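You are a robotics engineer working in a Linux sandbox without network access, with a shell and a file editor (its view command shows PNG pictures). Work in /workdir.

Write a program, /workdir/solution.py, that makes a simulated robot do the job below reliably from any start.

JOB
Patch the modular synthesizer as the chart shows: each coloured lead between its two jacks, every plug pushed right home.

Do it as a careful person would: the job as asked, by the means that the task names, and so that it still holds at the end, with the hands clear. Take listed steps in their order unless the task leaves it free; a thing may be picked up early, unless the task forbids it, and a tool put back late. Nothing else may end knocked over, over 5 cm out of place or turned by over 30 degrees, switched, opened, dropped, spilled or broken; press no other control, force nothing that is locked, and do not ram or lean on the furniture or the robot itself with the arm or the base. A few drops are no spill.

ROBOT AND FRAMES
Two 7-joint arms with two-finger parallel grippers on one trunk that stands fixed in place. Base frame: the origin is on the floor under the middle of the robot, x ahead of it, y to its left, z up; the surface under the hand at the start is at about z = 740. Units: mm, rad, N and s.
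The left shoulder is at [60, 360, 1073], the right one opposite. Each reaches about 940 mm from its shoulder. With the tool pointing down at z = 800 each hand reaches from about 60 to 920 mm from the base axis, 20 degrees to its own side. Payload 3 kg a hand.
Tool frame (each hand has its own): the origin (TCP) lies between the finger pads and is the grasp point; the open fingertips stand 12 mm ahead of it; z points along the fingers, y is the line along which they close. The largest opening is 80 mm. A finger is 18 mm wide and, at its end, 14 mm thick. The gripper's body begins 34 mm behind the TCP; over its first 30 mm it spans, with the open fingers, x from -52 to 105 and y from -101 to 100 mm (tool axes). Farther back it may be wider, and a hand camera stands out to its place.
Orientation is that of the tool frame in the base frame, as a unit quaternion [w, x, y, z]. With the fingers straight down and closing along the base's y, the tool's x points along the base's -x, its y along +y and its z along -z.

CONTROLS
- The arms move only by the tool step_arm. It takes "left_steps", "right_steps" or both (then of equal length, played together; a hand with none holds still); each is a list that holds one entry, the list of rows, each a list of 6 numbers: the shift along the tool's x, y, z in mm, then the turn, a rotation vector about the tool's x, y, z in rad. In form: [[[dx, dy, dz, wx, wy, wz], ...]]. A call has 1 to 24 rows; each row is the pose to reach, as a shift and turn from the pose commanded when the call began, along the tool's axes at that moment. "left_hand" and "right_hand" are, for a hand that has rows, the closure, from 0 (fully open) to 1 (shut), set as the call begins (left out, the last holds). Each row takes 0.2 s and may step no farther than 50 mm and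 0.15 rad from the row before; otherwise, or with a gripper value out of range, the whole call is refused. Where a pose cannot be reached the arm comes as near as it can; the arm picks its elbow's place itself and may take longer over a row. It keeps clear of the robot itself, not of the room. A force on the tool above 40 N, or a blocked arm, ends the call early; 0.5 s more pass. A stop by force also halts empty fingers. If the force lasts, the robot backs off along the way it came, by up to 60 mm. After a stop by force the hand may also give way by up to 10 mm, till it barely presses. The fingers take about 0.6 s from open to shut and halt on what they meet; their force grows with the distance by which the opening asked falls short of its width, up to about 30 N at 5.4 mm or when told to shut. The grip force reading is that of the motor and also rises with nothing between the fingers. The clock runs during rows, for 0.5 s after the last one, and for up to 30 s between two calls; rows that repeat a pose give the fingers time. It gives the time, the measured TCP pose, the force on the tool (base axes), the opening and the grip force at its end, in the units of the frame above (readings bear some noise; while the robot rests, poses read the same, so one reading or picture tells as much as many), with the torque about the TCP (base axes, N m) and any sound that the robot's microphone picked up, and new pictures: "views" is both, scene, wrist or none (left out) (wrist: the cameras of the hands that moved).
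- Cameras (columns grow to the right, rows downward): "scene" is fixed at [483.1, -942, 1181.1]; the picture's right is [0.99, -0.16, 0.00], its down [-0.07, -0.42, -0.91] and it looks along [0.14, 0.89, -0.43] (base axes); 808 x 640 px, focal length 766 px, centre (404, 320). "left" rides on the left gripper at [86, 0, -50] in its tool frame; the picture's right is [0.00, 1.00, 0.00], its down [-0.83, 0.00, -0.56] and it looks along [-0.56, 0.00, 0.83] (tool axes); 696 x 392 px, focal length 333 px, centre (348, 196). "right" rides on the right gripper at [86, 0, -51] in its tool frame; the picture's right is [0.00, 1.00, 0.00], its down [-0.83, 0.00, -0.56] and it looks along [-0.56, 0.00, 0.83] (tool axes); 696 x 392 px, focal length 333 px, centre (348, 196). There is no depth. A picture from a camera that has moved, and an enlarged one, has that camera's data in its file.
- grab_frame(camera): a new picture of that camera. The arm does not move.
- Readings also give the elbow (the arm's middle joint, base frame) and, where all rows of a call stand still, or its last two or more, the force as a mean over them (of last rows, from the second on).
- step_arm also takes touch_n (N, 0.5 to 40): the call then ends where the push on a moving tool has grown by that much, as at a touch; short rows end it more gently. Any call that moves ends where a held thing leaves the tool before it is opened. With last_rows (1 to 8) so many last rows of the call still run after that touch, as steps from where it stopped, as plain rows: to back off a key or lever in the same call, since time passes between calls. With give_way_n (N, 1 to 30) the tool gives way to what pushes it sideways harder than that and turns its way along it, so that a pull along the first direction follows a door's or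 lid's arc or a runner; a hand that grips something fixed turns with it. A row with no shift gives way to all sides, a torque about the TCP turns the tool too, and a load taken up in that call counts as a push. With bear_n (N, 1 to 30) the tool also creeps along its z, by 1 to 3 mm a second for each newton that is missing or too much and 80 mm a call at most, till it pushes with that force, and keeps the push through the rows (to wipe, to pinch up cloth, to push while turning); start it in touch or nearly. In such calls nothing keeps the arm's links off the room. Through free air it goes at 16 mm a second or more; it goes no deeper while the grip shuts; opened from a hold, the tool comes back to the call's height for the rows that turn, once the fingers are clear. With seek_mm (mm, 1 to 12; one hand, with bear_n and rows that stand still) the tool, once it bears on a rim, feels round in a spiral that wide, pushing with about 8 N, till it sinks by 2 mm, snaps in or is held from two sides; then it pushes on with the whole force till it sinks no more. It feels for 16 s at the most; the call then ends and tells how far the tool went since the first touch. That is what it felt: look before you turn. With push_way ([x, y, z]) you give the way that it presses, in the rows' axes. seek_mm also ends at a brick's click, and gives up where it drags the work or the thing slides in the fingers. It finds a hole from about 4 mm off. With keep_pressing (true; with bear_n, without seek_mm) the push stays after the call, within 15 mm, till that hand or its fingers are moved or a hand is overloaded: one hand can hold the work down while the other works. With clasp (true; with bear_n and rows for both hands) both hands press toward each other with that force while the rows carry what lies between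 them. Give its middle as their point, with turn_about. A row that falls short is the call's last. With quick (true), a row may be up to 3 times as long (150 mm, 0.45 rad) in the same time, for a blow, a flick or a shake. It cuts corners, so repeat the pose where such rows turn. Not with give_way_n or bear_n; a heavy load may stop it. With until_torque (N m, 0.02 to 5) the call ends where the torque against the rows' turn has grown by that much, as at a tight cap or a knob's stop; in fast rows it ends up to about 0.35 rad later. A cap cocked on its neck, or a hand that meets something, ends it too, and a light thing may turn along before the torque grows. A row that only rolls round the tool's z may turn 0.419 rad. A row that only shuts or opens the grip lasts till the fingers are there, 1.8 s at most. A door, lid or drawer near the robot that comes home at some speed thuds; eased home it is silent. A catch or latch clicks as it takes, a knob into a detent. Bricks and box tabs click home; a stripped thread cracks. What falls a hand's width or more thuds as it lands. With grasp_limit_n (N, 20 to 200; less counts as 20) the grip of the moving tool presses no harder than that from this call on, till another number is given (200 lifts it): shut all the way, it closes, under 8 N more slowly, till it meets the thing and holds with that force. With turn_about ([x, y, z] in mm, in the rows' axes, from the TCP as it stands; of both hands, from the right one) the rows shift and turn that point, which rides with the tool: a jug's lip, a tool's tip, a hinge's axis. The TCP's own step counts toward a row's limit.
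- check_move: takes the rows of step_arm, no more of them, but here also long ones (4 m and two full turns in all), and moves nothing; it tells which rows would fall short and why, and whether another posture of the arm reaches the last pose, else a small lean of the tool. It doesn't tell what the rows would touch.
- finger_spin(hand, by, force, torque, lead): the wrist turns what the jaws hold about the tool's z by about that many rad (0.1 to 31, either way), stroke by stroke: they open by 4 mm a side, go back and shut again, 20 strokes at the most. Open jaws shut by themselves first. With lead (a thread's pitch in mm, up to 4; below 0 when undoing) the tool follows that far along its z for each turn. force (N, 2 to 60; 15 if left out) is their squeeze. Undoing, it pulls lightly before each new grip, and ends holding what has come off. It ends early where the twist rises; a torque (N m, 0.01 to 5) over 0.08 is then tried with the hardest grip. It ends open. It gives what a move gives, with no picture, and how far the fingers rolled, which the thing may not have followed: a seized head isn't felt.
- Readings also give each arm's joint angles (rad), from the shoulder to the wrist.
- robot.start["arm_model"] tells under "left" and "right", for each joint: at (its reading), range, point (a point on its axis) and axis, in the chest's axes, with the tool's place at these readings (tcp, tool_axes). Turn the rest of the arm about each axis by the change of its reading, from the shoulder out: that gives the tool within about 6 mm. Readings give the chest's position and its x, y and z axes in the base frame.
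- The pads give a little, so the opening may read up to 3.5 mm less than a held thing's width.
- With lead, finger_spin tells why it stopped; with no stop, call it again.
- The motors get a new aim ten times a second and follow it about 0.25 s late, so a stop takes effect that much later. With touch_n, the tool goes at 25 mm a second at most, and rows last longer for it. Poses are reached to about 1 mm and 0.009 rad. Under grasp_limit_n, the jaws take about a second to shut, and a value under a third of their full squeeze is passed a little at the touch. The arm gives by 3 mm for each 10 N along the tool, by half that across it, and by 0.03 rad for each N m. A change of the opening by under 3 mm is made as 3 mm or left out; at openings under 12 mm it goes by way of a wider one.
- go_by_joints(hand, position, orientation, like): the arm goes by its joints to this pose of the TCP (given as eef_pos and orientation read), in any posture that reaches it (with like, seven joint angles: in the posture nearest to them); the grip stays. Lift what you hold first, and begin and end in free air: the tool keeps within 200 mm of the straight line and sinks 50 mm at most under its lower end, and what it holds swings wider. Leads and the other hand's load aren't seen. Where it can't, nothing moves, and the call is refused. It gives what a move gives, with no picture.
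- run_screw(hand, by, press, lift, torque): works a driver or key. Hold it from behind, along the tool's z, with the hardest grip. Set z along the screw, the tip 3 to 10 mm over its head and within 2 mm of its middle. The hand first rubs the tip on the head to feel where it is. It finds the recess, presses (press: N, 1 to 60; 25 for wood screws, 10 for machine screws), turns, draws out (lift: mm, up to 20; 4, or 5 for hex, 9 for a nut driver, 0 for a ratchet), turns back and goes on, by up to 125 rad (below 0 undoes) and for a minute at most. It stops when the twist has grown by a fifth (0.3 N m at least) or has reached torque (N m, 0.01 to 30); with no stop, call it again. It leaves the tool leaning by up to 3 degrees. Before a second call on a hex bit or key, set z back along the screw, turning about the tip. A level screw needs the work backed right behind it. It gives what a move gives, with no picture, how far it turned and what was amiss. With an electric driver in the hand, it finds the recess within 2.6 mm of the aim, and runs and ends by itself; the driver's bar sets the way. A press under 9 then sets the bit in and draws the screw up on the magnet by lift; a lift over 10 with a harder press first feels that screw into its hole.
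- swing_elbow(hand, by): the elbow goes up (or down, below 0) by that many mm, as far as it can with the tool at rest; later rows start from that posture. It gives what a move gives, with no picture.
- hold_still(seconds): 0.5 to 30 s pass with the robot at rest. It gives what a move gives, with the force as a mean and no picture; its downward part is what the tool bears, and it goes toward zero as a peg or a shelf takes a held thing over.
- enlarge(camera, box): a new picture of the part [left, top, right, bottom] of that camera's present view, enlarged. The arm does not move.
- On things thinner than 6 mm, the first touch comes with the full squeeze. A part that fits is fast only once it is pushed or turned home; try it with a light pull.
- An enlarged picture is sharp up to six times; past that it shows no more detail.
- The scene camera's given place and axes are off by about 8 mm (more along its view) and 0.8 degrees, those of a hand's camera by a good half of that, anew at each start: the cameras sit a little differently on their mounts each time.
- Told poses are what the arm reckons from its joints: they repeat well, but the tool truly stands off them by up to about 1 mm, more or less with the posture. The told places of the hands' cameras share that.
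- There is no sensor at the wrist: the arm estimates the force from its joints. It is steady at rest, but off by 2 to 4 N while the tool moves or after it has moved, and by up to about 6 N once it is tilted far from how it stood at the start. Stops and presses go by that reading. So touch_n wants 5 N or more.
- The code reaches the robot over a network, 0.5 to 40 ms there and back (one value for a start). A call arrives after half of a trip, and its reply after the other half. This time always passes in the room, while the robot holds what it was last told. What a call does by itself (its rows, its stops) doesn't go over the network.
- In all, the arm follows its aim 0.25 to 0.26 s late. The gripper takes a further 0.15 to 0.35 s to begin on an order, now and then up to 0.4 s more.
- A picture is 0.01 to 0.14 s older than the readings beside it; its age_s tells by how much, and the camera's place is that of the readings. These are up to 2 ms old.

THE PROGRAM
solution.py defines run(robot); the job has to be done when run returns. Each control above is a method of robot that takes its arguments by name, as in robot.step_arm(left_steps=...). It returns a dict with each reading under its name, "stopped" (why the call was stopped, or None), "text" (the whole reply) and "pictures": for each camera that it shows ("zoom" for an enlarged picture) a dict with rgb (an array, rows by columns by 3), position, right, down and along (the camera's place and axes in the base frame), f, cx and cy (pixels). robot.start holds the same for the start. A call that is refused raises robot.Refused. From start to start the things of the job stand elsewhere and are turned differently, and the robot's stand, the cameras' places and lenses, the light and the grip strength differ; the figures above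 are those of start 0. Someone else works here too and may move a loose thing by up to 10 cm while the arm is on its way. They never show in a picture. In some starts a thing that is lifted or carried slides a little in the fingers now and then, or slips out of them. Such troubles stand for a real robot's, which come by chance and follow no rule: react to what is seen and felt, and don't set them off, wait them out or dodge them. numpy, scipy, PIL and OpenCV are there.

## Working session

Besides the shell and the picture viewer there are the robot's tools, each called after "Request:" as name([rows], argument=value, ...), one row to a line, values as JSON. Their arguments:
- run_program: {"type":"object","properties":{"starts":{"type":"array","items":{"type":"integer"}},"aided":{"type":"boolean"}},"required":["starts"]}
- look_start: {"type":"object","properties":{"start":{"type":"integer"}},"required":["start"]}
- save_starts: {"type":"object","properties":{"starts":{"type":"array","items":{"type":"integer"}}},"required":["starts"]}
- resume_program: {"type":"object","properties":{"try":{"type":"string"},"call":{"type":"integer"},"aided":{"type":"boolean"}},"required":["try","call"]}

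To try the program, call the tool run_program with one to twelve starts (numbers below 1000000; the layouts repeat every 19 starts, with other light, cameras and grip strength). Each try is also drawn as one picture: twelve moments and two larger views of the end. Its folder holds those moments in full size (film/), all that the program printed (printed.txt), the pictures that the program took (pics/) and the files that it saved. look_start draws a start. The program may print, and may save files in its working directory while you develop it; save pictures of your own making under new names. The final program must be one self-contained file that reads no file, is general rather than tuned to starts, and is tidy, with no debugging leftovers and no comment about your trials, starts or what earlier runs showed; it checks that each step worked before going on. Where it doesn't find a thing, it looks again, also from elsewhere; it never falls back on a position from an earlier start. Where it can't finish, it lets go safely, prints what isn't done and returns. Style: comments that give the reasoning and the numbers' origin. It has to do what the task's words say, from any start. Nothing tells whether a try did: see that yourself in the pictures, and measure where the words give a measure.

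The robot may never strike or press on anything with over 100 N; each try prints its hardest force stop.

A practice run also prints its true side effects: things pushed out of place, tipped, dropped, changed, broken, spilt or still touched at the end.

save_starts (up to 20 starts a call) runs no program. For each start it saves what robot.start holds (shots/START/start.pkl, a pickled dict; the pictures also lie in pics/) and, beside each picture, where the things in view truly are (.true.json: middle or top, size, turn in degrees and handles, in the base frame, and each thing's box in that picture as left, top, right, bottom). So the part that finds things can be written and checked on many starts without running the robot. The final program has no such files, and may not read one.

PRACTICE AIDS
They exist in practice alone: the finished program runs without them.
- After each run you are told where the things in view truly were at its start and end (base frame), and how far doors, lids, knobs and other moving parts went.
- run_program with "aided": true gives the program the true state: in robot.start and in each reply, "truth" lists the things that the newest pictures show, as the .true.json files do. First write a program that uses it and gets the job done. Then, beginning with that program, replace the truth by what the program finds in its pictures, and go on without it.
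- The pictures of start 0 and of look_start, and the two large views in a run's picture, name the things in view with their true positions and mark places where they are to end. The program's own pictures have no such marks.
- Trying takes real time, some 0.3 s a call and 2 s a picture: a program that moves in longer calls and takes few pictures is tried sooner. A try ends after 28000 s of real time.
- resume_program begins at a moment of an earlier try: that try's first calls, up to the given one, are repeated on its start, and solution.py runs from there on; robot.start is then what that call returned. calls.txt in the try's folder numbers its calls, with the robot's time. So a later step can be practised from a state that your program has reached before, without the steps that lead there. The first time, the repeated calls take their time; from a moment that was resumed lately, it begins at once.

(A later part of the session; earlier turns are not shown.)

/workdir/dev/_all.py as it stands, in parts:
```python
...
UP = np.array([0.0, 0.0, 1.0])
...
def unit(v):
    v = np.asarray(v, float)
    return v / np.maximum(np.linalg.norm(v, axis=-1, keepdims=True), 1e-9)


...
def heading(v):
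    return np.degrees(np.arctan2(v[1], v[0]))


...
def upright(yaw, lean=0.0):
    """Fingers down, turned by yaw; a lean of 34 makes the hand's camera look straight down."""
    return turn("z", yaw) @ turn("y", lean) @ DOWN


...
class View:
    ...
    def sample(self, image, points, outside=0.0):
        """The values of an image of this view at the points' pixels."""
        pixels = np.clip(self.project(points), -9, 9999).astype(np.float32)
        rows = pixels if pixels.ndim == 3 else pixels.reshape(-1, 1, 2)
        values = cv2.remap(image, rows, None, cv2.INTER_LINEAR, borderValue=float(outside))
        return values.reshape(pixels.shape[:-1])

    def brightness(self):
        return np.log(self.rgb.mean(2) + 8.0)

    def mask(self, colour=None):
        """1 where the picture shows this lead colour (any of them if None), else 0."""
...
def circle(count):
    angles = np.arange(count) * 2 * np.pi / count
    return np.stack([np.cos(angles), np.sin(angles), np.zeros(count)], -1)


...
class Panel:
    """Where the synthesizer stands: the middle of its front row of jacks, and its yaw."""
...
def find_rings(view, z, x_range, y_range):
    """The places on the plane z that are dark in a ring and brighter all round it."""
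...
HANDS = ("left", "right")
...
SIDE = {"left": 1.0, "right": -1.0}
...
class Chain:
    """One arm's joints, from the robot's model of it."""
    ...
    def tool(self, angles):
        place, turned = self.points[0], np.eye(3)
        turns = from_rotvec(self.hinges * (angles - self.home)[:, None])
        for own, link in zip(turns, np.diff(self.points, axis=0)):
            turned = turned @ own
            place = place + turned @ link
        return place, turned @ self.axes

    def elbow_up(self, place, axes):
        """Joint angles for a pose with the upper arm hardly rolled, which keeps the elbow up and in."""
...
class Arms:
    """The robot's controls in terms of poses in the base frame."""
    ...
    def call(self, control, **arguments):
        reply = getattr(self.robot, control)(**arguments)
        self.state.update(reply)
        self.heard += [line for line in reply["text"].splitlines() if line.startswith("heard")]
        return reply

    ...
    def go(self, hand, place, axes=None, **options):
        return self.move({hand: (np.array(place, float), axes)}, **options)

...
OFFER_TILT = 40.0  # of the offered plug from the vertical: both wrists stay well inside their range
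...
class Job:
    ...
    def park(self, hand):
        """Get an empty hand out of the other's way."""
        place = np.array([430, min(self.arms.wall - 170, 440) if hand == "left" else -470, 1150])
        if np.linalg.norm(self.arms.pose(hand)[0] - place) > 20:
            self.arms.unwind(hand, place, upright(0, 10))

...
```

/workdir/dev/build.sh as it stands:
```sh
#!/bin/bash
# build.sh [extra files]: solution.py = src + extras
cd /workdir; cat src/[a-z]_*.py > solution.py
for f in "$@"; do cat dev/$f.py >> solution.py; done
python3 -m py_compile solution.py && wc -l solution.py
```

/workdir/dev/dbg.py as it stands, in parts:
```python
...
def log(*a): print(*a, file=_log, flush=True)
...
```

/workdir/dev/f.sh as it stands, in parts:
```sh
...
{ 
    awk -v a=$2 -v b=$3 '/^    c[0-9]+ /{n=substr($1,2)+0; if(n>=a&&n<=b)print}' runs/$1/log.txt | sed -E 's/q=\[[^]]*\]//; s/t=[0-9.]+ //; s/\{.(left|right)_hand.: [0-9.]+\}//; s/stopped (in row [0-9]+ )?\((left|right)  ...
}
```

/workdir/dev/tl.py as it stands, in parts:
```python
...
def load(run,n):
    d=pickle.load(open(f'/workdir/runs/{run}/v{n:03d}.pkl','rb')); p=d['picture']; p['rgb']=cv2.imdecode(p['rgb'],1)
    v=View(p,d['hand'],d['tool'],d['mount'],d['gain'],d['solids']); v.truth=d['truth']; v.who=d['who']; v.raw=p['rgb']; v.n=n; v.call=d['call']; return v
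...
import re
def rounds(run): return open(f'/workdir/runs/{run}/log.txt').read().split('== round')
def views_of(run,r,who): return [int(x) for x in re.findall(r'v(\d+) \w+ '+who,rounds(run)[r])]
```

```bash
cd /workdir/dev; cat > t13.py <<'E'
from tl import *
import re
for s in (0,2,3,5,6,9,10,12,14,17):
    run=f'017_start{s}'
    l=[l for l in open(f'/workdir/runs/{run}/log.txt') if l.startswith('PANEL')][0]
    m=re.match(r'PANEL \[\s*(\S+)\s+(\S+)\s+(\S+)\s*\] (\S+)',l); panel=Panel([float(m[i]) for i in (1,2,3)],float(m[4]))
    R={'left':[],'right':[]}
    for n in range(4,14):
        v=load(run,n)
        low, high = panel.jacks.min(0) - 30, panel.jacks.max(0) + 30
        rings = find_rings(v, panel.z, (low[0], high[0]), (low[1], high[1]))
        if not len(rings): continue
        misses, indices = cKDTree(panel.jacks).query(rings)
        for ring,miss,i in zip(rings,misses,indices):
            if miss>14: continue
            ways, radii = circle(48), np.arange(3.6, 9.0, 0.1)
            b,c=v.brightness(),v.mask()
            pts=ring+ways[:,None]*radii[:,None]
            rise = cv2.GaussianBlur(v.sample(b, pts), (15, 1), 2.5); rise = rise[:, 8:] - rise[:, :-8]
            edge = radii[4:-4][rise.argmax(1)]
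            if np.median(rise.max(1))>.2: R[v.hand].append((np.median(edge),miss,np.median(rise.max(1))))
    print(s,{h:(len(r),np.round(np.median(r,0),2),round(np.max(r,0)[1])) for h,r in R.items()}, l[l.index('{'):].replace('array','').strip()[:150])
E
python3 t13.py
```

```text
0 {'left': (46, array([5.6 , 2.59, 0.35]), 5), 'right': (47, array([5.8 , 2.74, 0.4 ]), 13)} {'left': (([ 2.8,  2.7, -2.9]), ([ 0.5, -0.1, -0.3])), 'right': (([ 0.1, -2.7, -0.8]), ([ 0.2,  0.4, -0.3]))}
2 {'left': (46, array([6.  , 6.49, 0.46]), 13), 'right': (46, array([5.8 , 2.77, 0.47]), 7)} {'left': (([-0.5,  3.6,  3.4]), ([-0.5,  0.1, -0.3])), 'right': (([ 0.9,  0.7, -3.6]), ([-0.1, -0.1, -0.1]))}
3 {'left': (52, array([6.1 , 4.21, 0.63]), 14), 'right': (54, array([6.15, 3.36, 0.59]), 14)} {'left': (([ 1.1, -1.7,  1.9]), ([-0.2,  0.1,  0.4])), 'right': (([-3.9, -0.4,  5.3]), ([ 0.2, -0.4,  0.1]))}
5 {'left': (45, array([6.2 , 8.  , 0.47]), 13), 'right': (46, array([6.  , 7.89, 0.5 ]), 12)} {'left': (([-2.8, -4.1,  7.2]), ([-0.2,  0.4, -0.4])), 'right': (([-7.9, -1.2,  0.3]), ([-0.1, -0.1,  0. ]))}
6 {'left': (47, array([5.7 , 1.89, 0.4 ]), 13), 'right': (41, array([5.5 , 8.23, 0.34]), 14)} {'left': (([ 3.6,  0.4, -2.6]), ([ 0.2, -0.1,  0.2])), 'right': (([-1.7, -0.2, -5.9]), ([-0.1, -0.5, -0.1]))}
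9 {'left': (41, array([5.4 , 5.9 , 0.36]), 13), 'right': (45, array([5.7 , 1.57, 0.37]), 4)} {'left': (([ 0.,  0., -0.]), ([-0.,  0.,  0.])), 'right': (([-0.1,  1.1, -1.9]), ([-0. ,  0.2, -0.1]))}
10 {'left': (54, array([6.  , 6.31, 0.38]), 14), 'right': (43, array([5.55, 4.78, 0.37]), 12)} {'left': (([1.6, 2.7, 6.2]), ([ 0.3, -0. ,  0.1])), 'right': (([ 1. ,  3.4, -4.9]), ([-0.3, -0.3, -0. ]))}
12 {'left': (52, array([6.1 , 5.96, 0.65]), 14), 'right': (50, array([5.75, 3.99, 0.45]), 12)} {'left': (([-4.7, -3.3,  2.3]), ([ 0. , -0.2,  0.4])), 'right': (([ 5.2, -1.8, -4.4]), ([-0.4,  0.3, -0.3]))}
14 {'left': (41, array([5.7 , 3.39, 0.35]), 13), 'right': (47, array([5.8 , 8.49, 0.44]), 13)} {'left': (([ 4.5, -1.2,  0.1]), ([-0. , -0.3, -0.2])), 'right': (([ 7.2,  0.3, -4.1]), ([-0.6,  0.9, -0.1]))}
17 {'left': (63, array([6.  , 6.48, 0.5 ]), 11), 'right': (38, array([5.8 , 1.2 , 0.38]), 13)} {'left': (([-6.2,  4.3,  2.7]), ([-0.1, -0.2, -0.1])), 'right': (([ 0.6, -2.2,  1.5]), ([-0.8, -0.5,  0. ]))}
```

```bash
cd /workdir; grep -n "blk\|blocked" runs/017_start*/log.txt | grep " c[0-9]* " | grep -v withdraw | cut -c1-260 | head; echo; grep -c "unwind" runs/017_start*/log.txt; grep -h -i "refus" runs/017_start*/calls.txt | cut -c1-400 | head -12; sed -n 100,104p runs/017_start0/calls.txt | cut -c1-300
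```

```text
runs/017_start12/log.txt:532:    c458 t=808.2 unwind L p=[554.4  62.4 935.7] F=[-0.7  0.3  0.5] op=10.5 q=[-0.8  0.6  1.3  2.3  0.7  0.2 -1.7] ey=448   stopped in row 19 (left hand): the arm was blocked (forearm on something outside); the commanded pose is now
runs/017_start17/log.txt:820:    c713 t=1257.4 unwind L p=[528.3  54.7 926.2] F=[0.7 1.  0.6] op=10.6 q=[-0.8  0.6  1.3  2.4  0.   0.2 -0.7] ey=440   stopped in row 15 (left hand): the arm was blocked; the commanded pose is now the measured one
runs/017_start3/log.txt:775:    c672 t=1165.6 unwind L p=[483.6  89.2 930.7] F=[-4.2 -2.8  3.7] op=10.2 q=[-1.1  0.7  1.5  2.7  0.3  0.  -1.3] ey=493   stopped in row 15 (left hand): the arm was blocked (forearm on something outside); the commanded pose is now
runs/017_start3/log.txt:801:    c695 t=1205.1 unwind L p=[479.8  84.5 926.5] F=[-2.9 -0.7  1.3] op=9.9 q=[-1.   0.6  1.4  2.7 -0.3 -0.  -0.7] ey=486   stopped in row 11 (left hand): the arm was blocked (forearm on something outside); the commanded pose is now 
runs/017_start5/log.txt:453:    c392 t=670.8 unwind L p=[529.7  62.7 932.6] F=[-1.8 -0.2  0.3] op=10.4 q=[-0.8  0.6  1.3  2.4  0.7  0.2 -1.6] ey=439   stopped in row 18 (left hand): the arm was blocked (forearm on something outside); the commanded pose is now 

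runs/017_start0/log.txt:53
runs/017_start10/log.txt:35
runs/017_start12/log.txt:48
runs/017_start14/log.txt:45
runs/017_start17/log.txt:53
runs/017_start2/log.txt:50
runs/017_start3/log.txt:59
runs/017_start5/log.txt:43
runs/017_start6/log.txt:52
runs/017_start9/log.txt:57
100 179.3 s step_arm
101 179.3 s enlarge
102 180.5 s step_arm
103 181.5 s step_arm
104 182.4 s step_arm
```

```bash
cd /workdir; for a in "12 532" "17 820" "3 775" "5 453"; do set -- $a; sed -n "$(($2-4)),$(($2))p" runs/017_start$1/log.txt | cut -c1-170; echo; done; for s in 12 17 3 5; do grep WALL runs/017_start$s/log.txt; done; grep -h "unwind" runs/017_start*/log.txt | grep -v "hand': '" | cut -c1-150 | wc -l;  grep -h "unwind" runs/017_start*/log.txt | grep -v "hand': '" | cut -c1-150 | head -40
```

```text
    c453 t=798.4 straddle L p=[459.9 -13.2 768.1] F=[ 0.5  2.  -1.8] op=20.1 q=[ 0.6  0.6  0.2  2.2 -0.2  0.4  1.3] ey=220   
    c454 t=800.6 straddle L p=[461.  -12.3 752.7] F=[-0.4  2.1 -2. ] op=20.1 q=[ 0.6  0.6  0.1  2.2 -0.2  0.4  1.3] ey=215 {'touch_n': 6}  stopped in row 9 (left hand): t
    c455 t=802.0 pick L p=[461.  -12.3 752.7] F=[-0.4  2.1 -1.8] op=10.5 q=[ 0.6  0.6  0.1  2.2 -0.2  0.4  1.3] ey=215 {'left_hand': 1.0}  
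    c456 t=803.9 hand_over L p=[475.  -12.5 883.4] F=[ 1.8  0.5 -1.2] op=10.5 q=[ 0.5  0.3  0.2  2.2 -0.1  0.6  1.2] ey=259   
    c458 t=808.2 unwind L p=[554.4  62.4 935.7] F=[-0.7  0.3  0.5] op=10.5 q=[-0.8  0.6  1.3  2.3  0.7  0.2 -1.7] ey=448   stopped in row 19 (left hand): the arm was bloc

    c708 t=1247.3 straddle L p=[497.5  55.  767.1] F=[0.4 0.2 1.2] op=20.1 q=[ 0.2  0.6  0.3  2.2 -0.5  0.4  1.4] ey=283   
    c709 t=1249.6 straddle L p=[497.6  54.  752.3] F=[-1.1  1.6  1.1] op=20.1 q=[ 0.2  0.6  0.3  2.2 -0.5  0.4  1.4] ey=278 {'touch_n': 6}  stopped in row 9 (left hand): 
    c710 t=1251.0 pick L p=[497.6  54.  752.3] F=[-1.   1.4  1. ] op=10.3 q=[ 0.2  0.6  0.3  2.2 -0.5  0.4  1.4] ey=278 {'left_hand': 1.0}  
    c711 t=1252.9 hand_over L p=[512.8  54.8 882.2] F=[-1.   1.5 -0.7] op=10.3 q=[ 0.1  0.3  0.5  2.2 -0.3  0.6  1.2] ey=305   
    c713 t=1257.4 unwind L p=[528.3  54.7 926.2] F=[0.7 1.  0.6] op=10.6 q=[-0.8  0.6  1.3  2.4  0.   0.2 -0.7] ey=440   stopped in row 15 (left hand): the arm was blocke

    c667 t=1155.6 straddle L p=[454.1  74.1 766.6] F=[-1.8  0.3  0.9] op=20.1 q=[ 0.2  0.5  0.4  2.4 -0.6  0.3  1.1] ey=296   
    c668 t=1158.0 straddle L p=[455.1  73.7 752.3] F=[-0.6  0.1 -0.2] op=20.1 q=[ 0.2  0.5  0.3  2.4 -0.6  0.3  1.1] ey=290 {'touch_n': 6}  stopped in row 9 (left hand): 
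    c669 t=1159.3 pick L p=[455.2  73.6 752.3] F=[-0.5  0.1  0.1] op=10.2 q=[ 0.2  0.5  0.3  2.4 -0.6  0.3  1.1] ey=290 {'left_hand': 1.0}  
    c670 t=1161.3 hand_over L p=[470.1  73.3 882.5] F=[-1.6 -0.3  0.5] op=10.2 q=[-0.   0.2  0.6  2.4 -0.2  0.6  0.8] ey=316   
    c672 t=1165.6 unwind L p=[483.6  89.2 930.7] F=[-4.2 -2.8  3.7] op=10.2 q=[-1.1  0.7  1.5  2.7  0.3  0.  -1.3] ey=493   stopped in row 15 (left hand): the arm was blo

    c387 t=660.4 straddle L p=[440.9 -15.2 768. ] F=[-0.5 -1.2  1.2] op=20.0 q=[ 0.6  0.5  0.2  2.2 -0.3  0.4  1.5] ey=224   
    c388 t=662.6 straddle L p=[440.9 -15.  752.8] F=[-0.2 -1.9  0.1] op=20.0 q=[ 0.6  0.6  0.2  2.2 -0.3  0.4  1.5] ey=218 {'touch_n': 6}  stopped in row 8 (left hand): t
    c389 t=663.9 pick L p=[440.9 -15.1 752.9] F=[-0.4 -1.8  0.2] op=10.4 q=[ 0.6  0.6  0.2  2.2 -0.3  0.4  1.5] ey=218 {'left_hand': 1.0}  
    c390 t=665.8 hand_over L p=[455.8 -15.4 883.1] F=[-1.7 -1.1 -1. ] op=10.4 q=[ 0.5  0.3  0.3  2.2 -0.1  0.6  1.3] ey=263   
    c392 t=670.8 unwind L p=[529.7  62.7 932.6] F=[-1.8 -0.2  0.3] op=10.4 q=[-0.8  0.6  1.3  2.4  0.7  0.2 -1.6] ey=439   stopped in row 18 (left hand): the arm was bloc

WALL 540.0
WALL 542.0
WALL 588.0
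WALL 542.0
12
    c357 t=674.5 unwind R p=[ 495.1 -105.8  936.8] F=[ 0.   0.2 -3.3] op=10.1 q=[ 0.   0.   0.4  2.5  1.6  0.7 -2.3] ey=-327   
    c205 t=369.0 unwind R p=[ 558.7 -105.5  937.2] F=[ 1.3 -0.6  0.1] op=10.2 q=[-0.3  0.2  0.6  2.3  1.4  0.6 -2.2] ey=-348   
    c458 t=808.2 unwind L p=[554.4  62.4 935.7] F=[-0.7  0.3  0.5] op=10.5 q=[-0.8  0.6  1.3  2.3  0.7  0.2 -1.7] ey=448   stopped in row 19 (left han
    c107 t=175.8 unwind R p=[ 570.7 -105.1  936.4] F=[-0.5  1.1 -0.6] op=10.4 q=[-0.3  0.3  0.7  2.3  1.3  0.6 -2.2] ey=-355   
    c713 t=1257.4 unwind L p=[528.3  54.7 926.2] F=[0.7 1.  0.6] op=10.6 q=[-0.8  0.6  1.3  2.4  0.   0.2 -0.7] ey=440   stopped in row 15 (left hand)
    c322 t=560.6 unwind R p=[ 560.9 -105.1  936.1] F=[ 0.1 -0.2  0.1] op=10.2 q=[-0.2  0.2  0.5  2.3  1.4  0.6 -2.2] ey=-342   
    c429 t=738.6 unwind L p=[567.4 105.3 936.9] F=[-1.6  0.  -1.4] op=10.2 q=[-0.6  0.3  1.   2.3  1.2  0.5 -2.2] ey=388   
    c672 t=1165.6 unwind L p=[483.6  89.2 930.7] F=[-4.2 -2.8  3.7] op=10.2 q=[-1.1  0.7  1.5  2.7  0.3  0.  -1.3] ey=493   stopped in row 15 (left ha
    c695 t=1205.1 unwind L p=[479.8  84.5 926.5] F=[-2.9 -0.7  1.3] op=9.9 q=[-1.   0.6  1.4  2.7 -0.3 -0.  -0.7] ey=486   stopped in row 11 (left han
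    c96 t=156.2 unwind R p=[ 543.1 -105.1  936.1] F=[-3.6  3.3  0.2] op=10.1 q=[-0.2  0.2  0.6  2.4  1.4  0.6 -2.3] ey=-341   
    c392 t=670.8 unwind L p=[529.7  62.7 932.6] F=[-1.8 -0.2  0.3] op=10.4 q=[-0.8  0.6  1.3  2.4  0.7  0.2 -1.6] ey=439   stopped in row 18 (left han
    c100 t=174.5 unwind L p=[592.4 105.2 934.8] F=[ 0.7 -0.2  0.2] op=10.1 q=[-0.5  0.4  0.9  2.2  1.1  0.5 -2.1] ey=392   
```

```bash
cd /workdir; grep -h -B1 "unwind" runs/017_start*/log.txt | grep -A1 "hand_over" | grep -v "^--" | paste - - | sed -E 's/F=\[[^]]*\]//g; s/t=[0-9.]+//g; s/op=[0-9.]+//g; s/ +/ /g; s/\{.hand.: .(left|right).\}/OK/' | cut -c1-200 | awk '{print}' | sort -k3,3 -s | head -70
```

```text
 c58 hand_over L p=[ 476.5 113.8 1115.5] q=[ 0.2 -0.3 0.1 2.4 1.1 1. -1.9] ey=354 	 c59 unwind L p=[ 430. 420.7 1150. ] q=[-0.5 -0.5 0.3 2.3 0.1 1.5 -0.3] ey=307 OK 
 c319 hand_over L p=[ 476.3 114.2 1115.6] q=[ 0.2 -0.3 0.1 2.4 1.1 1. -1.9] ey=357 	 c320 unwind L p=[ 429.9 420.5 1151.1] q=[-0.4 -0.5 0.2 2.3 0.1 1.5 -0.2] ey=309 OK 
 c530 hand_over L p=[ 476.5 114.4 1115. ] q=[ 0.2 -0.3 0.1 2.4 1.1 1. -1.9] ey=360 	 c531 unwind L p=[ 430.3 420.7 1150.2] q=[-0.4 -0.5 0.2 2.3 0.1 1.5 -0.2] ey=310 OK 
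 c568 hand_over L p=[433.3 98.8 882. ] q=[-0.2 0.1 0.7 2.5 -0.1 0.5 -0.3] ey=319 	 c569 unwind L p=[488.8 92.1 936. ] q=[ 0. 0. 0.4 2.5 1.6 0.7 -2.3] ey=324 OK 
 c579 hand_over L p=[469.3 199.6 961.2] q=[-0.1 -0.2 0.2 2.7 1.3 0.9 -2.3] ey=343 	 c580 unwind L p=[ 429.8 420.4 1150.5] q=[-0.5 -0.5 0.3 2.3 0.1 1.5 -0.3] ey=305 OK 
 c633 hand_over L p=[ 476.4 114. 1115. ] q=[ 0.2 -0.3 0.1 2.4 1.1 1. -1.9] ey=358 	 c634 unwind L p=[ 429.8 420.1 1150.7] q=[-0.5 -0.5 0.3 2.3 0.1 1.5 -0.3] ey=307 OK 
 c259 hand_over L p=[ 540.5 114. 1116.1] q=[-0.1 -0.1 0.3 2.2 1.1 1.1 -1.9] ey=336 	 c260 unwind L p=[ 429.9 422.4 1150.2] q=[-0.5 -0.5 0.3 2.3 0.1 1.5 -0.3] ey=304 OK 
 c298 hand_over L p=[560.9 -77.7 884. ] q=[ 0.3 0.6 0.4 1.8 -0.5 0.7 1. ] ey=249 	 c299 unwind L p=[ 612.2 -134.4 936.1] q=[ 0.4 0.7 0.2 1.6 1. 0.8 -1.9] ey=239 OK 
 c309 hand_over L p=[636.4 -28.6 962.1] q=[ 0.3 0.5 0.2 1.7 1. 0.9 -2. ] ey=285 	 c310 unwind L p=[ 430.3 422.3 1150.4] q=[-0.5 -0.5 0.3 2.3 0.1 1.5 -0.3] ey=307 OK 
 c398 hand_over L p=[545.3 74.1 882.9] q=[ 0.4 0.3 0.2 2.2 -0.1 0.7 0.8] ey=282 	 c399 unwind L p=[630.2 105.3 936.3] q=[ 0. 0.4 0.3 2.1 1.2 0.7 -2.1] ey=330 OK 
 c409 hand_over L p=[613.4 213.2 962.1] q=[-0.1 0.2 0.2 2.2 1.2 0.9 -2.2] ey=359 	 c410 unwind L p=[ 430.2 422.1 1149.8] q=[-0.5 -0.5 0.3 2.3 0.1 1.5 -0.3] ey=303 OK 
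 c485 hand_over L p=[ 539.6 114.1 1115.3] q=[ 0.2 -0.1 0. 2.3 1. 1.1 -1.9] ey=348 	 c486 unwind L p=[ 430. 422.3 1149.7] q=[-0.5 -0.5 0.3 2.3 0.1 1.5 -0.3] ey=308 OK 
 c164 hand_over L p=[ 539.6 113.9 1116.2] q=[ 0.1 -0.1 0.2 2.3 1. 1.1 -1.9] ey=344 	 c165 unwind L p=[ 429.8 370.4 1149.9] q=[-0.3 -0.5 0.2 2.3 0.1 1.5 -0.1] ey=318 OK 
 c264 hand_over L p=[ 540.2 114.1 1116. ] q=[ 0.1 -0.1 0.1 2.3 1. 1.1 -1.9] ey=345 	 c265 unwind L p=[ 429.7 370.2 1150.2] q=[-0.3 -0.5 0.2 2.3 0.1 1.5 -0.1] ey=317 OK 
 c358 hand_over L p=[ 517.3 -115.4 883.1] q=[ 0.4 0.6 0.4 1.8 -0.3 0.8 0.9] ey=231 	 c359 unwind L p=[ 561.2 -205.3 937.2] q=[ 0.5 0.7 0.3 1.5 0.9 0.8 -1.9] ey=211 OK 
 c369 hand_over L p=[ 600.3 -103.8 963.5] q=[ 0.3 0.6 0.2 1.6 0.9 1. -2. ] ey=259 	 c370 unwind L p=[ 429.9 369.9 1149.7] q=[-0.3 -0.5 0.2 2.3 0.1 1.5 -0.1] ey=320 OK 
 c456 hand_over L p=[475. -12.5 883.4] q=[ 0.5 0.3 0.2 2.2 -0.1 0.6 1.2] ey=259 	 c458 unwind L p=[554.4 62.4 935.7] q=[-0.8 0.6 1.3 2.3 0.7 0.2 -1.7] ey=448 stopped in row 19 (left hand): the arm was
 c497 hand_over L p=[470.9 13.6 882.6] q=[ 0.2 0.3 0.5 2.3 -0.2 0.6 0.7] ey=292 	 c498 unwind L p=[557.4 66.9 936.9] q=[ 0.1 0.2 0.3 2.3 1.4 0.7 -2.2] ey=316 OK 
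 c508 hand_over L p=[545.7 174.8 962.7] q=[ 0. 0.1 0.2 2.4 1.2 0.9 -2.2] ey=345 	 c509 unwind L p=[ 430.1 370.7 1149.9] q=[-0.3 -0.5 0.2 2.3 0.1 1.5 -0.1] ey=317 OK 
 c556 hand_over L p=[ 540.2 114.6 1116.4] q=[ 0.1 -0.1 0.2 2.3 1. 1.1 -1.9] ey=344 	 c557 unwind L p=[ 430.3 370.3 1150.3] q=[-0.3 -0.5 0.2 2.3 0.1 1.5 -0.1] ey=317 OK 
 c693 hand_over L p=[524.9 -85.5 882.6] q=[ 0.5 0.5 0.3 1.8 -0.2 0.8 0.7] ey=228 	 c694 unwind L p=[558.8 -1.6 937.7] q=[ 0.3 0.3 0.3 2.1 1.3 0.7 -2.2] ey=294 OK 
 c704 hand_over L p=[559.5 108. 963.3] q=[ 0.1 0.2 0.2 2.3 1.2 0.9 -2.2] ey=330 	 c705 unwind L p=[ 430. 370.3 1150. ] q=[-0.3 -0.5 0.3 2.3 0.1 1.5 -0.1] ey=315 OK 
 c66 hand_over L p=[ 539.8 114.4 1116.2] q=[ 0.1 -0.1 0.1 2.3 1. 1.1 -1.9] ey=344 	 c67 unwind L p=[ 429.9 372.6 1149.5] q=[-0.4 -0.5 0.3 2.3 0.1 1.5 -0.1] ey=311 OK 
 c278 hand_over L p=[ 539.8 114.1 1115.1] q=[ 0.1 -0.1 0.2 2.3 1.1 1.1 -1.9] ey=342 	 c279 unwind L p=[ 429.9 372.6 1150.2] q=[-0.4 -0.5 0.3 2.3 0.1 1.5 -0.1] ey=312 OK 
 c314 hand_over L p=[557.3 -85.7 882.8] q=[ 0.2 0.7 0.6 1.7 -0.4 0.9 -0. ] ey=257 	 c315 unwind L p=[ 572.3 -206.5 936.3] q=[ 0.5 0.7 0.3 1.5 0.9 0.8 -1.9] ey=209 OK 
 c325 hand_over L p=[ 611.1 -104.9 962.4] q=[ 0.3 0.6 0.2 1.6 0.9 1. -1.9] ey=257 	 c326 unwind L p=[ 430.1 372.3 1149.8] q=[-0.3 -0.5 0.2 2.3 0.1 1.5 -0.1] ey=316 OK 
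 c413 hand_over L p=[501.7 17.1 882.7] q=[ 0.4 0.3 0.3 2.2 -0.1 0.7 0.5] ey=274 	 c414 unwind L p=[575.6 66. 936.6] q=[ 0.1 0.3 0.3 2.2 1.3 0.7 -2.2] ey=316 OK 
 c424 hand_over L p=[564.1 173.8 963.2] q=[ 0. 0.1 0.2 2.3 1.2 0.9 -2.2] ey=346 	 c425 unwind L p=[ 429.4 372.2 1149.8] q=[-0.4 -0.5 0.3 2.3 0.1 1.5 -0.1] ey=312 OK 
 c472 hand_over L p=[ 540.2 114. 1116. ] q=[ 0. -0.1 0.2 2.3 1.1 1.1 -1.9] ey=342 	 c473 unwind L p=[ 429.5 372.3 1149.7] q=[-0.4 -0.5 0.3 2.3 0.1 1.5 -0.1] ey=310 OK 
 c90 hand_over L p=[ 539.7 114.5 1115.7] q=[ 0.1 -0.1 0.1 2.3 1. 1.1 -1.9] ey=346 	 c91 unwind L p=[ 429.9 371.6 1149.6] q=[-0.3 -0.5 0.3 2.3 0.1 1.5 -0.1] ey=313 OK 
 c318 hand_over L p=[ 540. 114.7 1115.4] q=[ 0.2 -0.1 0.1 2.3 1. 1.1 -1.9] ey=346 	 c319 unwind L p=[ 430. 371.9 1149.7] q=[-0.4 -0.5 0.3 2.3 0.1 1.5 -0.1] ey=309 OK 
 c356 hand_over L p=[ 562.8 -152.2 883.9] q=[ 0.5 0.7 0.4 1.7 -0.6 0.7 1. ] ey=211 	 c357 unwind L p=[ 609.7 -232.1 936.1] q=[ 0.5 0.9 0.2 1.2 0.8 0.9 -1.8] ey=191 OK 
 c367 hand_over L p=[ 649.2 -130.5 961.8] q=[ 0.4 0.8 0.2 1.3 0.8 1. -1.9] ey=242 	 c368 unwind L p=[ 429.6 372.3 1150.2] q=[-0.3 -0.5 0.3 2.3 0.1 1.5 -0.1] ey=313 OK 
 c463 hand_over L p=[484.9 -57.2 881.6] q=[ 0.6 0.4 0.2 2. -0.1 0.7 1.3] ey=237 	 c464 unwind L p=[547.5 33.7 935.5] q=[ 0.2 0.3 0.3 2.2 1.4 0.7 -2.2] ey=307 OK 
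 c511 hand_over L p=[473.1 -30.1 882.2] q=[ 0.2 0.4 0.5 2.1 -0.3 0.7 0.7] ey=277 	 c512 unwind L p=[548. 34.3 935.9] q=[ 0.2 0.3 0.3 2.2 1.4 0.7 -2.2] ey=307 OK 
 c522 hand_over L p=[542. 143.2 961.7] q=[ 0.1 0.1 0.2 2.4 1.2 0.9 -2.2] ey=339 	 c523 unwind L p=[ 429.8 371.8 1150.2] q=[-0.3 -0.5 0.3 2.3 0.1 1.5 -0.1] ey=311 OK 
 c610 hand_over L p=[523.6 -49.3 883.9] q=[ 0.5 0.4 0.3 2.1 -0.3 0.4 0.5] ey=252 	 c611 unwind L p=[562.8 -32.8 935.8] q=[ 0.3 0.4 0.3 2. 1.3 0.7 -2.1] ey=283 OK 
 c621 hand_over L p=[569.5 76.5 961.9] q=[ 0.2 0.2 0.2 2.2 1.2 0.9 -2.2] ey=322 	 c622 unwind L p=[ 429.6 371.9 1150.4] q=[-0.3 -0.5 0.3 2.3 0.1 1.5 -0.1] ey=313 OK 
 c670 hand_over L p=[ 539.5 113.7 1114.4] q=[ 0.2 -0.1 0.1 2.3 1. 1.1 -1.9] ey=347 	 c671 unwind L p=[ 429.8 372.2 1150. ] q=[-0.4 -0.5 0.3 2.3 0.1 1.5 -0.2] ey=309 OK 
 c711 hand_over L p=[512.8 54.8 882.2] q=[ 0.1 0.3 0.5 2.2 -0.3 0.6 1.2] ey=305 	 c713 unwind L p=[528.3 54.7 926.2] q=[-0.8 0.6 1.3 2.4 0. 0.2 -0.7] ey=440 stopped in row 15 (left hand): the arm was 
 c734 hand_over L p=[536.9 52.4 882.1] q=[ 0.1 0.4 0.5 2.1 -0.3 0.7 0.9] ey=302 	 c735 unwind L p=[539.3 67.2 936.4] q=[ 0.1 0.2 0.3 2.3 1.4 0.7 -2.2] ey=317 OK 
 c745 hand_over L p=[526.2 174.9 961.7] q=[ 0. 0. 0.2 2.5 1.3 0.9 -2.3] ey=345 	 c746 unwind L p=[ 430.3 372.1 1149.9] q=[-0.4 -0.5 0.3 2.3 0.1 1.5 -0.1] ey=312 OK 
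 c58 hand_over L p=[ 539.7 114.7 1115. ] q=[ 0.1 -0.1 0.1 2.3 1. 1.1 -1.9] ey=345 	 c59 unwind L p=[ 429.8 424.8 1150.1] q=[-0.5 -0.5 0.3 2.3 0.1 1.5 -0.3] ey=307 OK 
 c98 hand_over L p=[508.8 -57.2 881.8] q=[ 0.3 0.5 0.5 2. -0.3 0.7 1.4] ey=261 	 c99 unwind L p=[565.2 -42.9 936.5] q=[ 0.3 0.4 0.3 2. 1.2 0.7 -2.1] ey=279 OK 
 c109 hand_over L p=[573.9 65.8 963. ] q=[ 0.2 0.3 0.2 2.1 1.2 0.9 -2.2] ey=318 	 c110 unwind L p=[ 429.8 423.8 1150.1] q=[-0.5 -0.5 0.3 2.3 0.1 1.5 -0.3] ey=308 OK 
 c204 hand_over L p=[502.5 144.8 882.1] q=[ 0.2 0.2 0.2 2.4 -0.1 0.6 0.1] ey=315 	 c205 unwind L p=[567.8 105.7 936.1] q=[ 0. 0.2 0.3 2.3 1.4 0.7 -2.2] ey=330 OK 
 c215 hand_over L p=[548.9 212.3 961.8] q=[-0.1 0. 0.2 2.4 1.2 0.9 -2.2] ey=353 	 c216 unwind L p=[ 430.2 423.8 1149.9] q=[-0.5 -0.5 0.3 2.3 0.1 1.5 -0.3] ey=306 OK 
 c283 hand_over L p=[ 539.7 114.5 1114.7] q=[ 0. -0.1 0.2 2.3 1.1 1.1 -1.9] ey=340 	 c284 unwind L p=[ 430. 423.8 1149.9] q=[-0.5 -0.5 0.3 2.3 0.1 1.5 -0.3] ey=304 OK 
 c427 hand_over L p=[482.3 55. 882.2] q=[ 0.4 0.2 0.2 2.3 -0.1 0.6 0.9] ey=286 	 c429 unwind L p=[567.4 105.3 936.9] q=[-0.6 0.3 1. 2.3 1.2 0.5 -2.2] ey=388 
 c439 hand_over L p=[548.4 212.8 962.5] q=[-0.8 0.1 0.9 2.4 1.2 0.8 -2.2] ey=368 	 c440 unwind L p=[ 430.4 424.6 1150.3] q=[-0.5 -0.5 0.3 2.3 0.1 1.5 -0.3] ey=307 OK 
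 c197 hand_over L p=[ 477.9 114.1 1115.1] q=[ 0.2 -0.3 0.1 2.4 1.1 1. -1.9] ey=354 	 c198 unwind L p=[ 429.5 417.9 1149.7] q=[-0.4 -0.5 0.3 2.3 0.1 1.5 -0.2] ey=308 OK 
 c237 hand_over L p=[433.1 -20. 882.8] q=[ 0.1 0.3 0.7 2.3 -0.3 0.6 0.2] ey=291 	 c238 unwind L p=[495.1 -55.3 935.8] q=[ 0.4 0.3 0.3 2.2 1.3 0.7 -2.2] ey=277 OK 
 c248 hand_over L p=[508.2 52.6 962.1] q=[ 0.3 0.1 0.2 2.3 1.2 0.9 -2.2] ey=317 	 c249 unwind L p=[ 429.6 418.4 1150.4] q=[-0.4 -0.5 0.3 2.3 0.1 1.5 -0.2] ey=308 OK 
 c295 hand_over L p=[ 478.4 113.9 1115.1] q=[ 0.2 -0.3 0.1 2.4 1.1 1. -1.9] ey=353 	 c296 unwind L p=[ 429.6 418.3 1150. ] q=[-0.4 -0.5 0.2 2.3 0.1 1.5 -0.2] ey=309 OK 
 c630 hand_over L p=[ 477.9 114.6 1115.3] q=[ 0.2 -0.3 0.1 2.4 1.1 1. -1.9] ey=357 	 c631 unwind L p=[ 429.4 418.3 1150.6] q=[-0.4 -0.5 0.3 2.3 0.1 1.5 -0.2] ey=308 OK 
 c670 hand_over L p=[470.1 73.3 882.5] q=[-0. 0.2 0.6 2.4 -0.2 0.6 0.8] ey=316 	 c672 unwind L p=[483.6 89.2 930.7] q=[-1.1 0.7 1.5 2.7 0.3 0. -1.3] ey=493 stopped in row 15 (left hand): the arm was b
 c693 hand_over L p=[460.9 81.3 883.5] q=[-0.1 0.1 0.6 2.6 -0.5 0.2 0.5] ey=322 	 c695 unwind L p=[479.8 84.5 926.5] q=[-1. 0.6 1.4 2.7 -0.3 -0. -0.7] ey=486 stopped in row 11 (left hand): the arm was
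 c734 hand_over L p=[450.5 109.8 883.9] q=[-0.1 0.1 0.6 2.7 -0.2 0.2 0.2] ey=320 	 c735 unwind L p=[486.7 105.2 935.7] q=[-0.1 0. 0.6 2.5 1.6 0.7 -2.3] ey=327 OK 
 c745 hand_over L p=[465.2 212.3 961.3] q=[-0.3 -0.2 0.4 2.7 1.4 0.9 -2.3] ey=333 	 c746 unwind L p=[ 429.9 418.5 1150.2] q=[-0.5 -0.5 0.3 2.3 0.1 1.5 -0.2] ey=305 OK 
 c816 hand_over L p=[539.1 -10.1 887.7] q=[ 0.5 0.4 0.2 2. -0.1 0.7 0.6] ey=256 	 c817 unwind L p=[495.2 -55.3 935.7] q=[ 0.4 0.3 0.3 2.2 1.3 0.7 -2.2] ey=279 OK 
 c827 hand_over L p=[508.7 53.1 961.9] q=[ 0.2 0.1 0.2 2.3 1.2 0.9 -2.2] ey=317 	 c828 unwind L p=[ 430.3 418. 1149.9] q=[-0.4 -0.5 0.2 2.3 0.1 1.5 -0.2] ey=309 OK 
 c54 hand_over L p=[ 525.4 114.3 1115.2] q=[ 0.1 -0.2 0.1 2.3 1. 1.1 -1.9] ey=347 	 c55 unwind L p=[ 429.9 372.5 1149.6] q=[-0.4 -0.5 0.3 2.3 0.1 1.5 -0.1] ey=310 OK 
 c256 hand_over L p=[ 526.1 114.1 1115.1] q=[ 0.1 -0.2 0.1 2.3 1.1 1.1 -1.9] ey=345 	 c257 unwind L p=[ 429.8 372.1 1150.5] q=[-0.4 -0.5 0.3 2.3 0.1 1.5 -0.1] ey=311 OK 
 c293 hand_over L p=[ 514. -108.3 884.4] q=[ 0.4 0.5 0.4 2. -0.5 0.5 0.8] ey=238 	 c294 unwind L p=[ 545.6 -201.2 936.8] q=[ 0.5 0.7 0.3 1.6 1. 0.8 -1.9] ey=215 OK 
 c304 hand_over L p=[585.2 -98.9 962.7] q=[ 0.3 0.6 0.3 1.7 0.9 0.9 -2. ] ey=263 	 c305 unwind L p=[ 429.3 372. 1150.2] q=[-0.3 -0.5 0.3 2.3 0.1 1.5 -0.1] ey=312 OK 
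 c390 hand_over L p=[455.8 -15.4 883.1] q=[ 0.5 0.3 0.3 2.2 -0.1 0.6 1.3] ey=263 	 c392 unwind L p=[529.7 62.7 932.6] q=[-0.8 0.6 1.3 2.4 0.7 0.2 -1.6] ey=439 stopped in row 18 (left hand): the arm wa
 c431 hand_over L p=[452.2 23.1 882.9] q=[ 0.1 0.3 0.6 2.3 -0.3 0.6 0.6] ey=299 	 c432 unwind L p=[536.8 71.6 936. ] q=[ 0.1 0.2 0.3 2.3 1.4 0.7 -2.3] ey=320 OK 
 c442 hand_over L p=[524.2 179.2 963.1] q=[-0. 0. 0.2 2.5 1.3 0.9 -2.3] ey=346 	 c443 unwind L p=[ 429.7 371.9 1150.2] q=[-0.4 -0.5 0.3 2.3 0.1 1.5 -0.2] ey=309 OK 
 c528 hand_over L p=[495.4 -89.6 883. ] q=[ 0.5 0.5 0.3 1.9 -0.2 0.8 1.6] ey=232 	 c529 unwind L p=[539.4 3.8 935.9] q=[ 0.2 0.3 0.3 2.2 1.3 0.7 -2.2] ey=298 OK 
 c539 hand_over L p=[540. 112.6 962.6] q=[ 0.1 0.1 0.2 2.3 1.2 0.9 -2.2] ey=332 	 c540 unwind L p=[ 430.3 372.2 1150. ] q=[-0.3 -0.5 0.3 2.3 0.1 1.5 -0.1] ey=312 OK 
```

```bash
cd /workdir; cat > dev/x5.py <<'E'


def run(robot):
    np.set_printoptions(precision=1, suppress=True, linewidth=200)
    job = Job(robot); arms = job.arms; arms.wall = 588
    job.park("right")
    ch = arms.chain["left"]
    for q0, goal in (([0.0, 0.2, 0.6, 2.4, -0.2, 0.6, 0.8], (487, 100, 932)), ([0.5, 0.3, 0.2, 2.2, -0.1, 0.6, 1.2], (557, 62, 932))):
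        p, a = ch.tool(np.array(q0)); a = upright(heading(-a[:, 0]))
        arms.go("left", p + 120 * UP, a); arms.go("left", p)
        point = np.array(goal, float); giver = "left"
        outward = SIDE[giver] * unit(np.cross(UP, point))
        sine, cosine = np.sin(np.radians(OFFER_TILT)), np.cos(np.radians(OFFER_TILT))
        way, normal = outward * sine - UP * cosine, outward * cosine + UP * sine
        offer = np.stack([way, np.cross(way, normal), -normal], 1)
        q1 = ch.elbow_up(point, offer); qs = np.array(arms.state["left_joint angles"])
        print(qs, q1, [np.round(ch.tool(qs + s * (q1 - qs))[0]).tolist() for s in (0, .25, .5, .75, 1)])
        x, y, z, w = Rotation.from_matrix(offer).as_quat()
        try:
            arms.call("go_by_joints", hand="left", position=list(point), orientation=[w, x, y, z], like=list(q1)); print("ok")
        except robot.Refused as e:
            print("REFUSED", e)
            mid = (qs + q1) / 2
            for q, (pp, aa) in ((mid, ch.tool(mid)), (q1, (point, offer))):
                x, y, z, w = Rotation.from_matrix(aa).as_quat()
                try:
                    arms.call("go_by_joints", hand="left", position=list(pp), orientation=[w, x, y, z], like=list(q)); print("half ok", arms.state["left_elbow"])
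                except robot.Refused as e:
                    print("half REFUSED", e)
        job.park("left")
E
dev/build.sh x5
```

```text
1621 solution.py
```

Request:
run_program(starts=[3])

```text
start 3: the program ran to its end; ended at 28 s after 9 calls; force stops 0; side effects: none; picture: runs/018_start3/film.png
truly, at the start (base frame, mm): blue patch lead middle [676.0, 404.0, 743.0]; blue plug middle [576.0, 418.0, 746.0], turned 92.0 degrees; blue plug middle [578.0, 380.0, 746.0], turned 92.0 degrees; yellow patch lead middle [540.0, 261.0, 743.0]; yellow plug middle [459.0, 270.0, 746.0], turned 66.0 degrees; yellow plug middle [443.0, 235.0, 746.0], turned 66.0 degrees; purple patch lead middle [628.0, 229.0, 743.0]; purple plug middle [536.0, 241.0, 746.0], turned 81.0 degrees; purple plug middle [530.0, 203.0, 746.0], turned 81.0 degrees; green patch lead middle [579.0, -247.0, 743.0]; green plug middle [477.0, -238.0, 746.0], turned 109.0 degrees; green plug middle [489.0, -274.0, 746.0], turned 109.0 degrees; orange patch lead middle [732.0, -347.0, 743.0]; orange plug middle [634.0, -325.0, 746.0], turned 89.0 degrees; orange plug middle [633.0, -363.0, 746.0], turned 89.0 degrees; red patch lead middle [606.0, -427.0, 743.0]
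truly, at the end (base frame, mm): blue patch lead middle [676.0, 404.0, 743.0]; blue plug middle [576.0, 418.0, 746.0], turned 92.0 degrees; blue plug middle [578.0, 380.0, 746.0], turned 92.0 degrees; yellow patch lead middle [540.0, 261.0, 743.0]; yellow plug middle [459.0, 270.0, 746.0], turned 66.0 degrees; yellow plug middle [443.0, 235.0, 746.0], turned 66.0 degrees; purple patch lead middle [628.0, 229.0, 743.0]; purple plug middle [536.0, 241.0, 746.0], turned 81.0 degrees; purple plug middle [530.0, 203.0, 746.0], turned 81.0 degrees; green patch lead middle [579.0, -247.0, 743.0]; green plug middle [477.0, -238.0, 746.0], turned 109.0 degrees; green plug middle [489.0, -274.0, 746.0], turned 109.0 degrees; orange patch lead middle [732.0, -347.0, 743.0]; orange plug middle [634.0, -325.0, 746.0], turned 89.0 degrees; orange plug middle [633.0, -363.0, 746.0], turned 89.0 degrees; red patch lead middle [606.0, -427.0, 743.0]
[ 0.3  0.2  0.3  2.4 -0.1  0.6  0.7] [ 0.2  0.   0.2  2.5  1.6  0.7 -2.3] [[465.0, 74.0, 886.0], [460.0, 84.0, 891.0], [461.0, 89.0, 900.0], [470.0, 92.0, 914.0], [487.0, 100.0, 932.0]]
ok
[-0.1  0.4  0.8  2.1 -0.4  0.7  1.4] [ 0.2  0.2  0.2  2.3  1.4  0.7 -2.2] [[492.0, -6.0, 894.0], [488.0, 10.0, 889.0], [498.0, 22.0, 895.0], [523.0, 37.0, 911.0], [557.0, 62.0, 932.0]]
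ok
```

```bash
cd /workdir; grep -B3 -A1 "c96 t=156.2 unwind\|c100 t=174.5 unwind\|c107 t=175.8 unwind" runs/017_start*/log.txt | cut -c1-180; sed -n 92,97p runs/017_start5/calls.txt; cat dev/x4.py | head -40
```

```text
runs/017_start14/log.txt-    c103 t=168.3 straddle R p=[ 483.  -114.9  752.7] F=[0.6 0.8 2.3] op=20.0 q=[ 0.4  0.5  0.1  2.4 -0.2  0.3  1.1] ey=-263 {'touch_n': 6}  stopped in row 
runs/017_start14/log.txt-    c104 t=169.6 pick R p=[ 483.  -114.9  752.7] F=[0.8 0.7 2.3] op=10.4 q=[ 0.4  0.5  0.1  2.4 -0.2  0.3  1.1] ey=-263 {'right_hand': 1.0}  
runs/017_start14/log.txt-    c105 t=171.5 hand_over R p=[ 498.8 -115.2  882.8] F=[ 1.5  0.4 -0.3] op=10.4 q=[ 0.3  0.2  0.2  2.4 -0.1  0.6  1. ] ey=-301   
runs/017_start14/log.txt:    c107 t=175.8 unwind R p=[ 570.7 -105.1  936.4] F=[-0.5  1.1 -0.6] op=10.4 q=[-0.3  0.3  0.7  2.3  1.3  0.6 -2.2] ey=-355   
runs/017_start14/log.txt-    c108 t=179.6 hand_over L p=[ 489.3   11.3 1013.9] F=[ 1.4  1.2 -1.2] op=31.8 q=[-0.1  0.   0.6  2.3  1.2  0.9  1.1] ey=321 {'left_hand': 0.6}  
--
runs/017_start5/log.txt-    c92 t=149.3 straddle R p=[ 451.7 -110.8  752.5] F=[-2.2  2.  -0.4] op=20.0 q=[ 0.4  0.5  0.1  2.5 -0.3  0.2  1. ] ey=-269 {'touch_n': 6}  stopped in row
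runs/017_start5/log.txt-    c93 t=150.4 pick R p=[ 451.7 -110.8  752.5] F=[-2.2  2.  -0.4] op=9.9 q=[ 0.4  0.5  0.1  2.5 -0.3  0.2  1. ] ey=-269 {'right_hand': 1.0}  
runs/017_start5/log.txt-    c94 t=152.3 hand_over R p=[ 465.8 -110.7  883. ] F=[0.  2.7 1.6] op=9.9 q=[ 0.3  0.1  0.3  2.5 -0.1  0.5  0.8] ey=-307   
runs/017_start5/log.txt:    c96 t=156.2 unwind R p=[ 543.1 -105.1  936.1] F=[-3.6  3.3  0.2] op=10.1 q=[-0.2  0.2  0.6  2.4  1.4  0.6 -2.3] ey=-341   
runs/017_start5/log.txt-    c97 t=159.9 hand_over L p=[ 463.    11.8 1012.9] F=[-0.1  0.8  1.1] op=32.0 q=[-0.1 -0.   0.6  2.4  1.2  0.9  1.1] ey=318 {'left_hand': 0.6}  
--
runs/017_start6/log.txt-    c96 t=166.2 straddle L p=[509.2 122.7 753.3] F=[-1.3 -0.5  1.2] op=20.0 q=[0.3 0.5 0.2 2.3 0.1 0.3 1.3] ey=282 {'touch_n': 6}  stopped in row 8 (left ha
runs/017_start6/log.txt-    c97 t=167.6 pick L p=[509.2 122.7 753.3] F=[-1.3 -0.7  1. ] op=10.1 q=[0.3 0.5 0.2 2.3 0.1 0.3 1.3] ey=282 {'left_hand': 1.0}  
runs/017_start6/log.txt-    c98 t=169.5 hand_over L p=[524.  122.5 883.4] F=[ 0.4 -0.9 -2.2] op=10.1 q=[0.3 0.2 0.2 2.3 0.1 0.6 1.3] ey=306   
runs/017_start6/log.txt:    c100 t=174.5 unwind L p=[592.4 105.2 934.8] F=[ 0.7 -0.2  0.2] op=10.1 q=[-0.5  0.4  0.9  2.2  1.1  0.5 -2.1] ey=392   
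runs/017_start6/log.txt-    c101 t=178.4 hand_over R p=[ 510.4  -10.3 1011.5] F=[-1.8  1.4 -1. ] op=32.0 q=[-0.2  0.1  0.7  2.2  1.1  0.9  1.1] ey=-326 {'right_hand': 0.6}  
92 149.3 s step_arm
93 150.4 s step_arm
94 152.3 s step_arm
95 156.2 s step_arm
96 159.9 s step_arm
97 160.0 s enlarge
import numpy as np
from scipy.spatial.transform import Rotation
np.set_printoptions(precision=1, suppress=True, linewidth=200)
def run(robot):
    h='left'; s=robot.start
    def rep(tag,r):
        print(tag,np.array(r[h+'_eef_pos']),np.array(r[h+'_wrist_force']),np.array(r[h+'_ft_torque'])*100,r[h+'_opening'],[l for l in r['text'].splitlines() if l.startswith('heard')],(r.get('stopped') or '')[:60])
    w,x,y,z=s[h+'_orientation']; R=Rotation.from_quat([x,y,z,w]).as_matrix()
    rep('start',s)
    F0=np.array(s[h+'_wrist_force']); F=F0
    for k in range(14):
        d=np.array([0,0,-1.5]); d[:2]=(F-F0)[:2]*0.25
        r=robot.step_arm(**{h+'_steps':[[list(d@R)+[0,0,0]]*3]}); rep(np.round(d,1),r); F=np.array(r[h+'_wrist_force'])
        if 'snap' in r['text'] or r['stopped']: break
```

```bash
cd /workdir; cat > dev/x5.py <<'E'


def run(robot):
    np.set_printoptions(precision=2, suppress=True, linewidth=200)
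    arms = Arms.__new__(Arms)
    arms.robot, arms.state, arms.heard, arms.wall, arms.strain = robot, dict(robot.start), [], 542, {}
    import pickle
    arms.chain = {hand: Chain(pickle.load(open("/workdir/shots/5/start.pkl", "rb")), hand) for hand in HANDS} if "arm_model" not in robot.start else {hand: Chain(robot.start, hand) for hand in HANDS}
    arms.shoulder = {hand: arms.chain[hand].points[0] for hand in HANDS}
    giver = "right"; ch = arms.chain[giver]
    point = np.array([543.1, -105.1, 936.1])
    for dy in (0, 0, 15, -15):
        outward = SIDE[giver] * unit(np.cross(UP, [543, -100, 0]))
        sine, cosine = np.sin(np.radians(OFFER_TILT)), np.cos(np.radians(OFFER_TILT))
        way, normal = outward * sine - UP * cosine, outward * cosine + UP * sine
        offer = np.stack([way, np.cross(way, normal), -normal], 1)
        q1 = ch.elbow_up(point, offer); qs = np.array(arms.state[giver + "_joint angles"])
        print(qs, q1, [np.round(ch.tool(qs + s * (q1 - qs))[0]).tolist() for s in (0, .25, .5, .75, 1)])
        x, y, z, w = Rotation.from_matrix(offer).as_quat()
        try:
            arms.call("go_by_joints", hand=giver, position=list(point + [0, dy, 0]), orientation=[w, x, y, z], like=list(q1)); print("ok", dy); break
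        except robot.Refused as e:
            print("REFUSED", e)
    else:
        mid = (qs + q1) / 2
        for q, (pp, aa) in ((mid, ch.tool(mid)), (q1, (point, offer))):
            x, y, z, w = Rotation.from_matrix(aa).as_quat()
            try:
                arms.call("go_by_joints", hand=giver, position=list(pp), orientation=[w, x, y, z], like=list(q)); print("half ok", arms.state["right_elbow"])
            except robot.Refused as e:
                print("half REFUSED", e)
E
ls shots | head -30; dev/build.sh x5
```

```text
0
1
10
11
12
13
14
15
16
17
18
2
3
4
5
6
7
8
9
1622 solution.py
```

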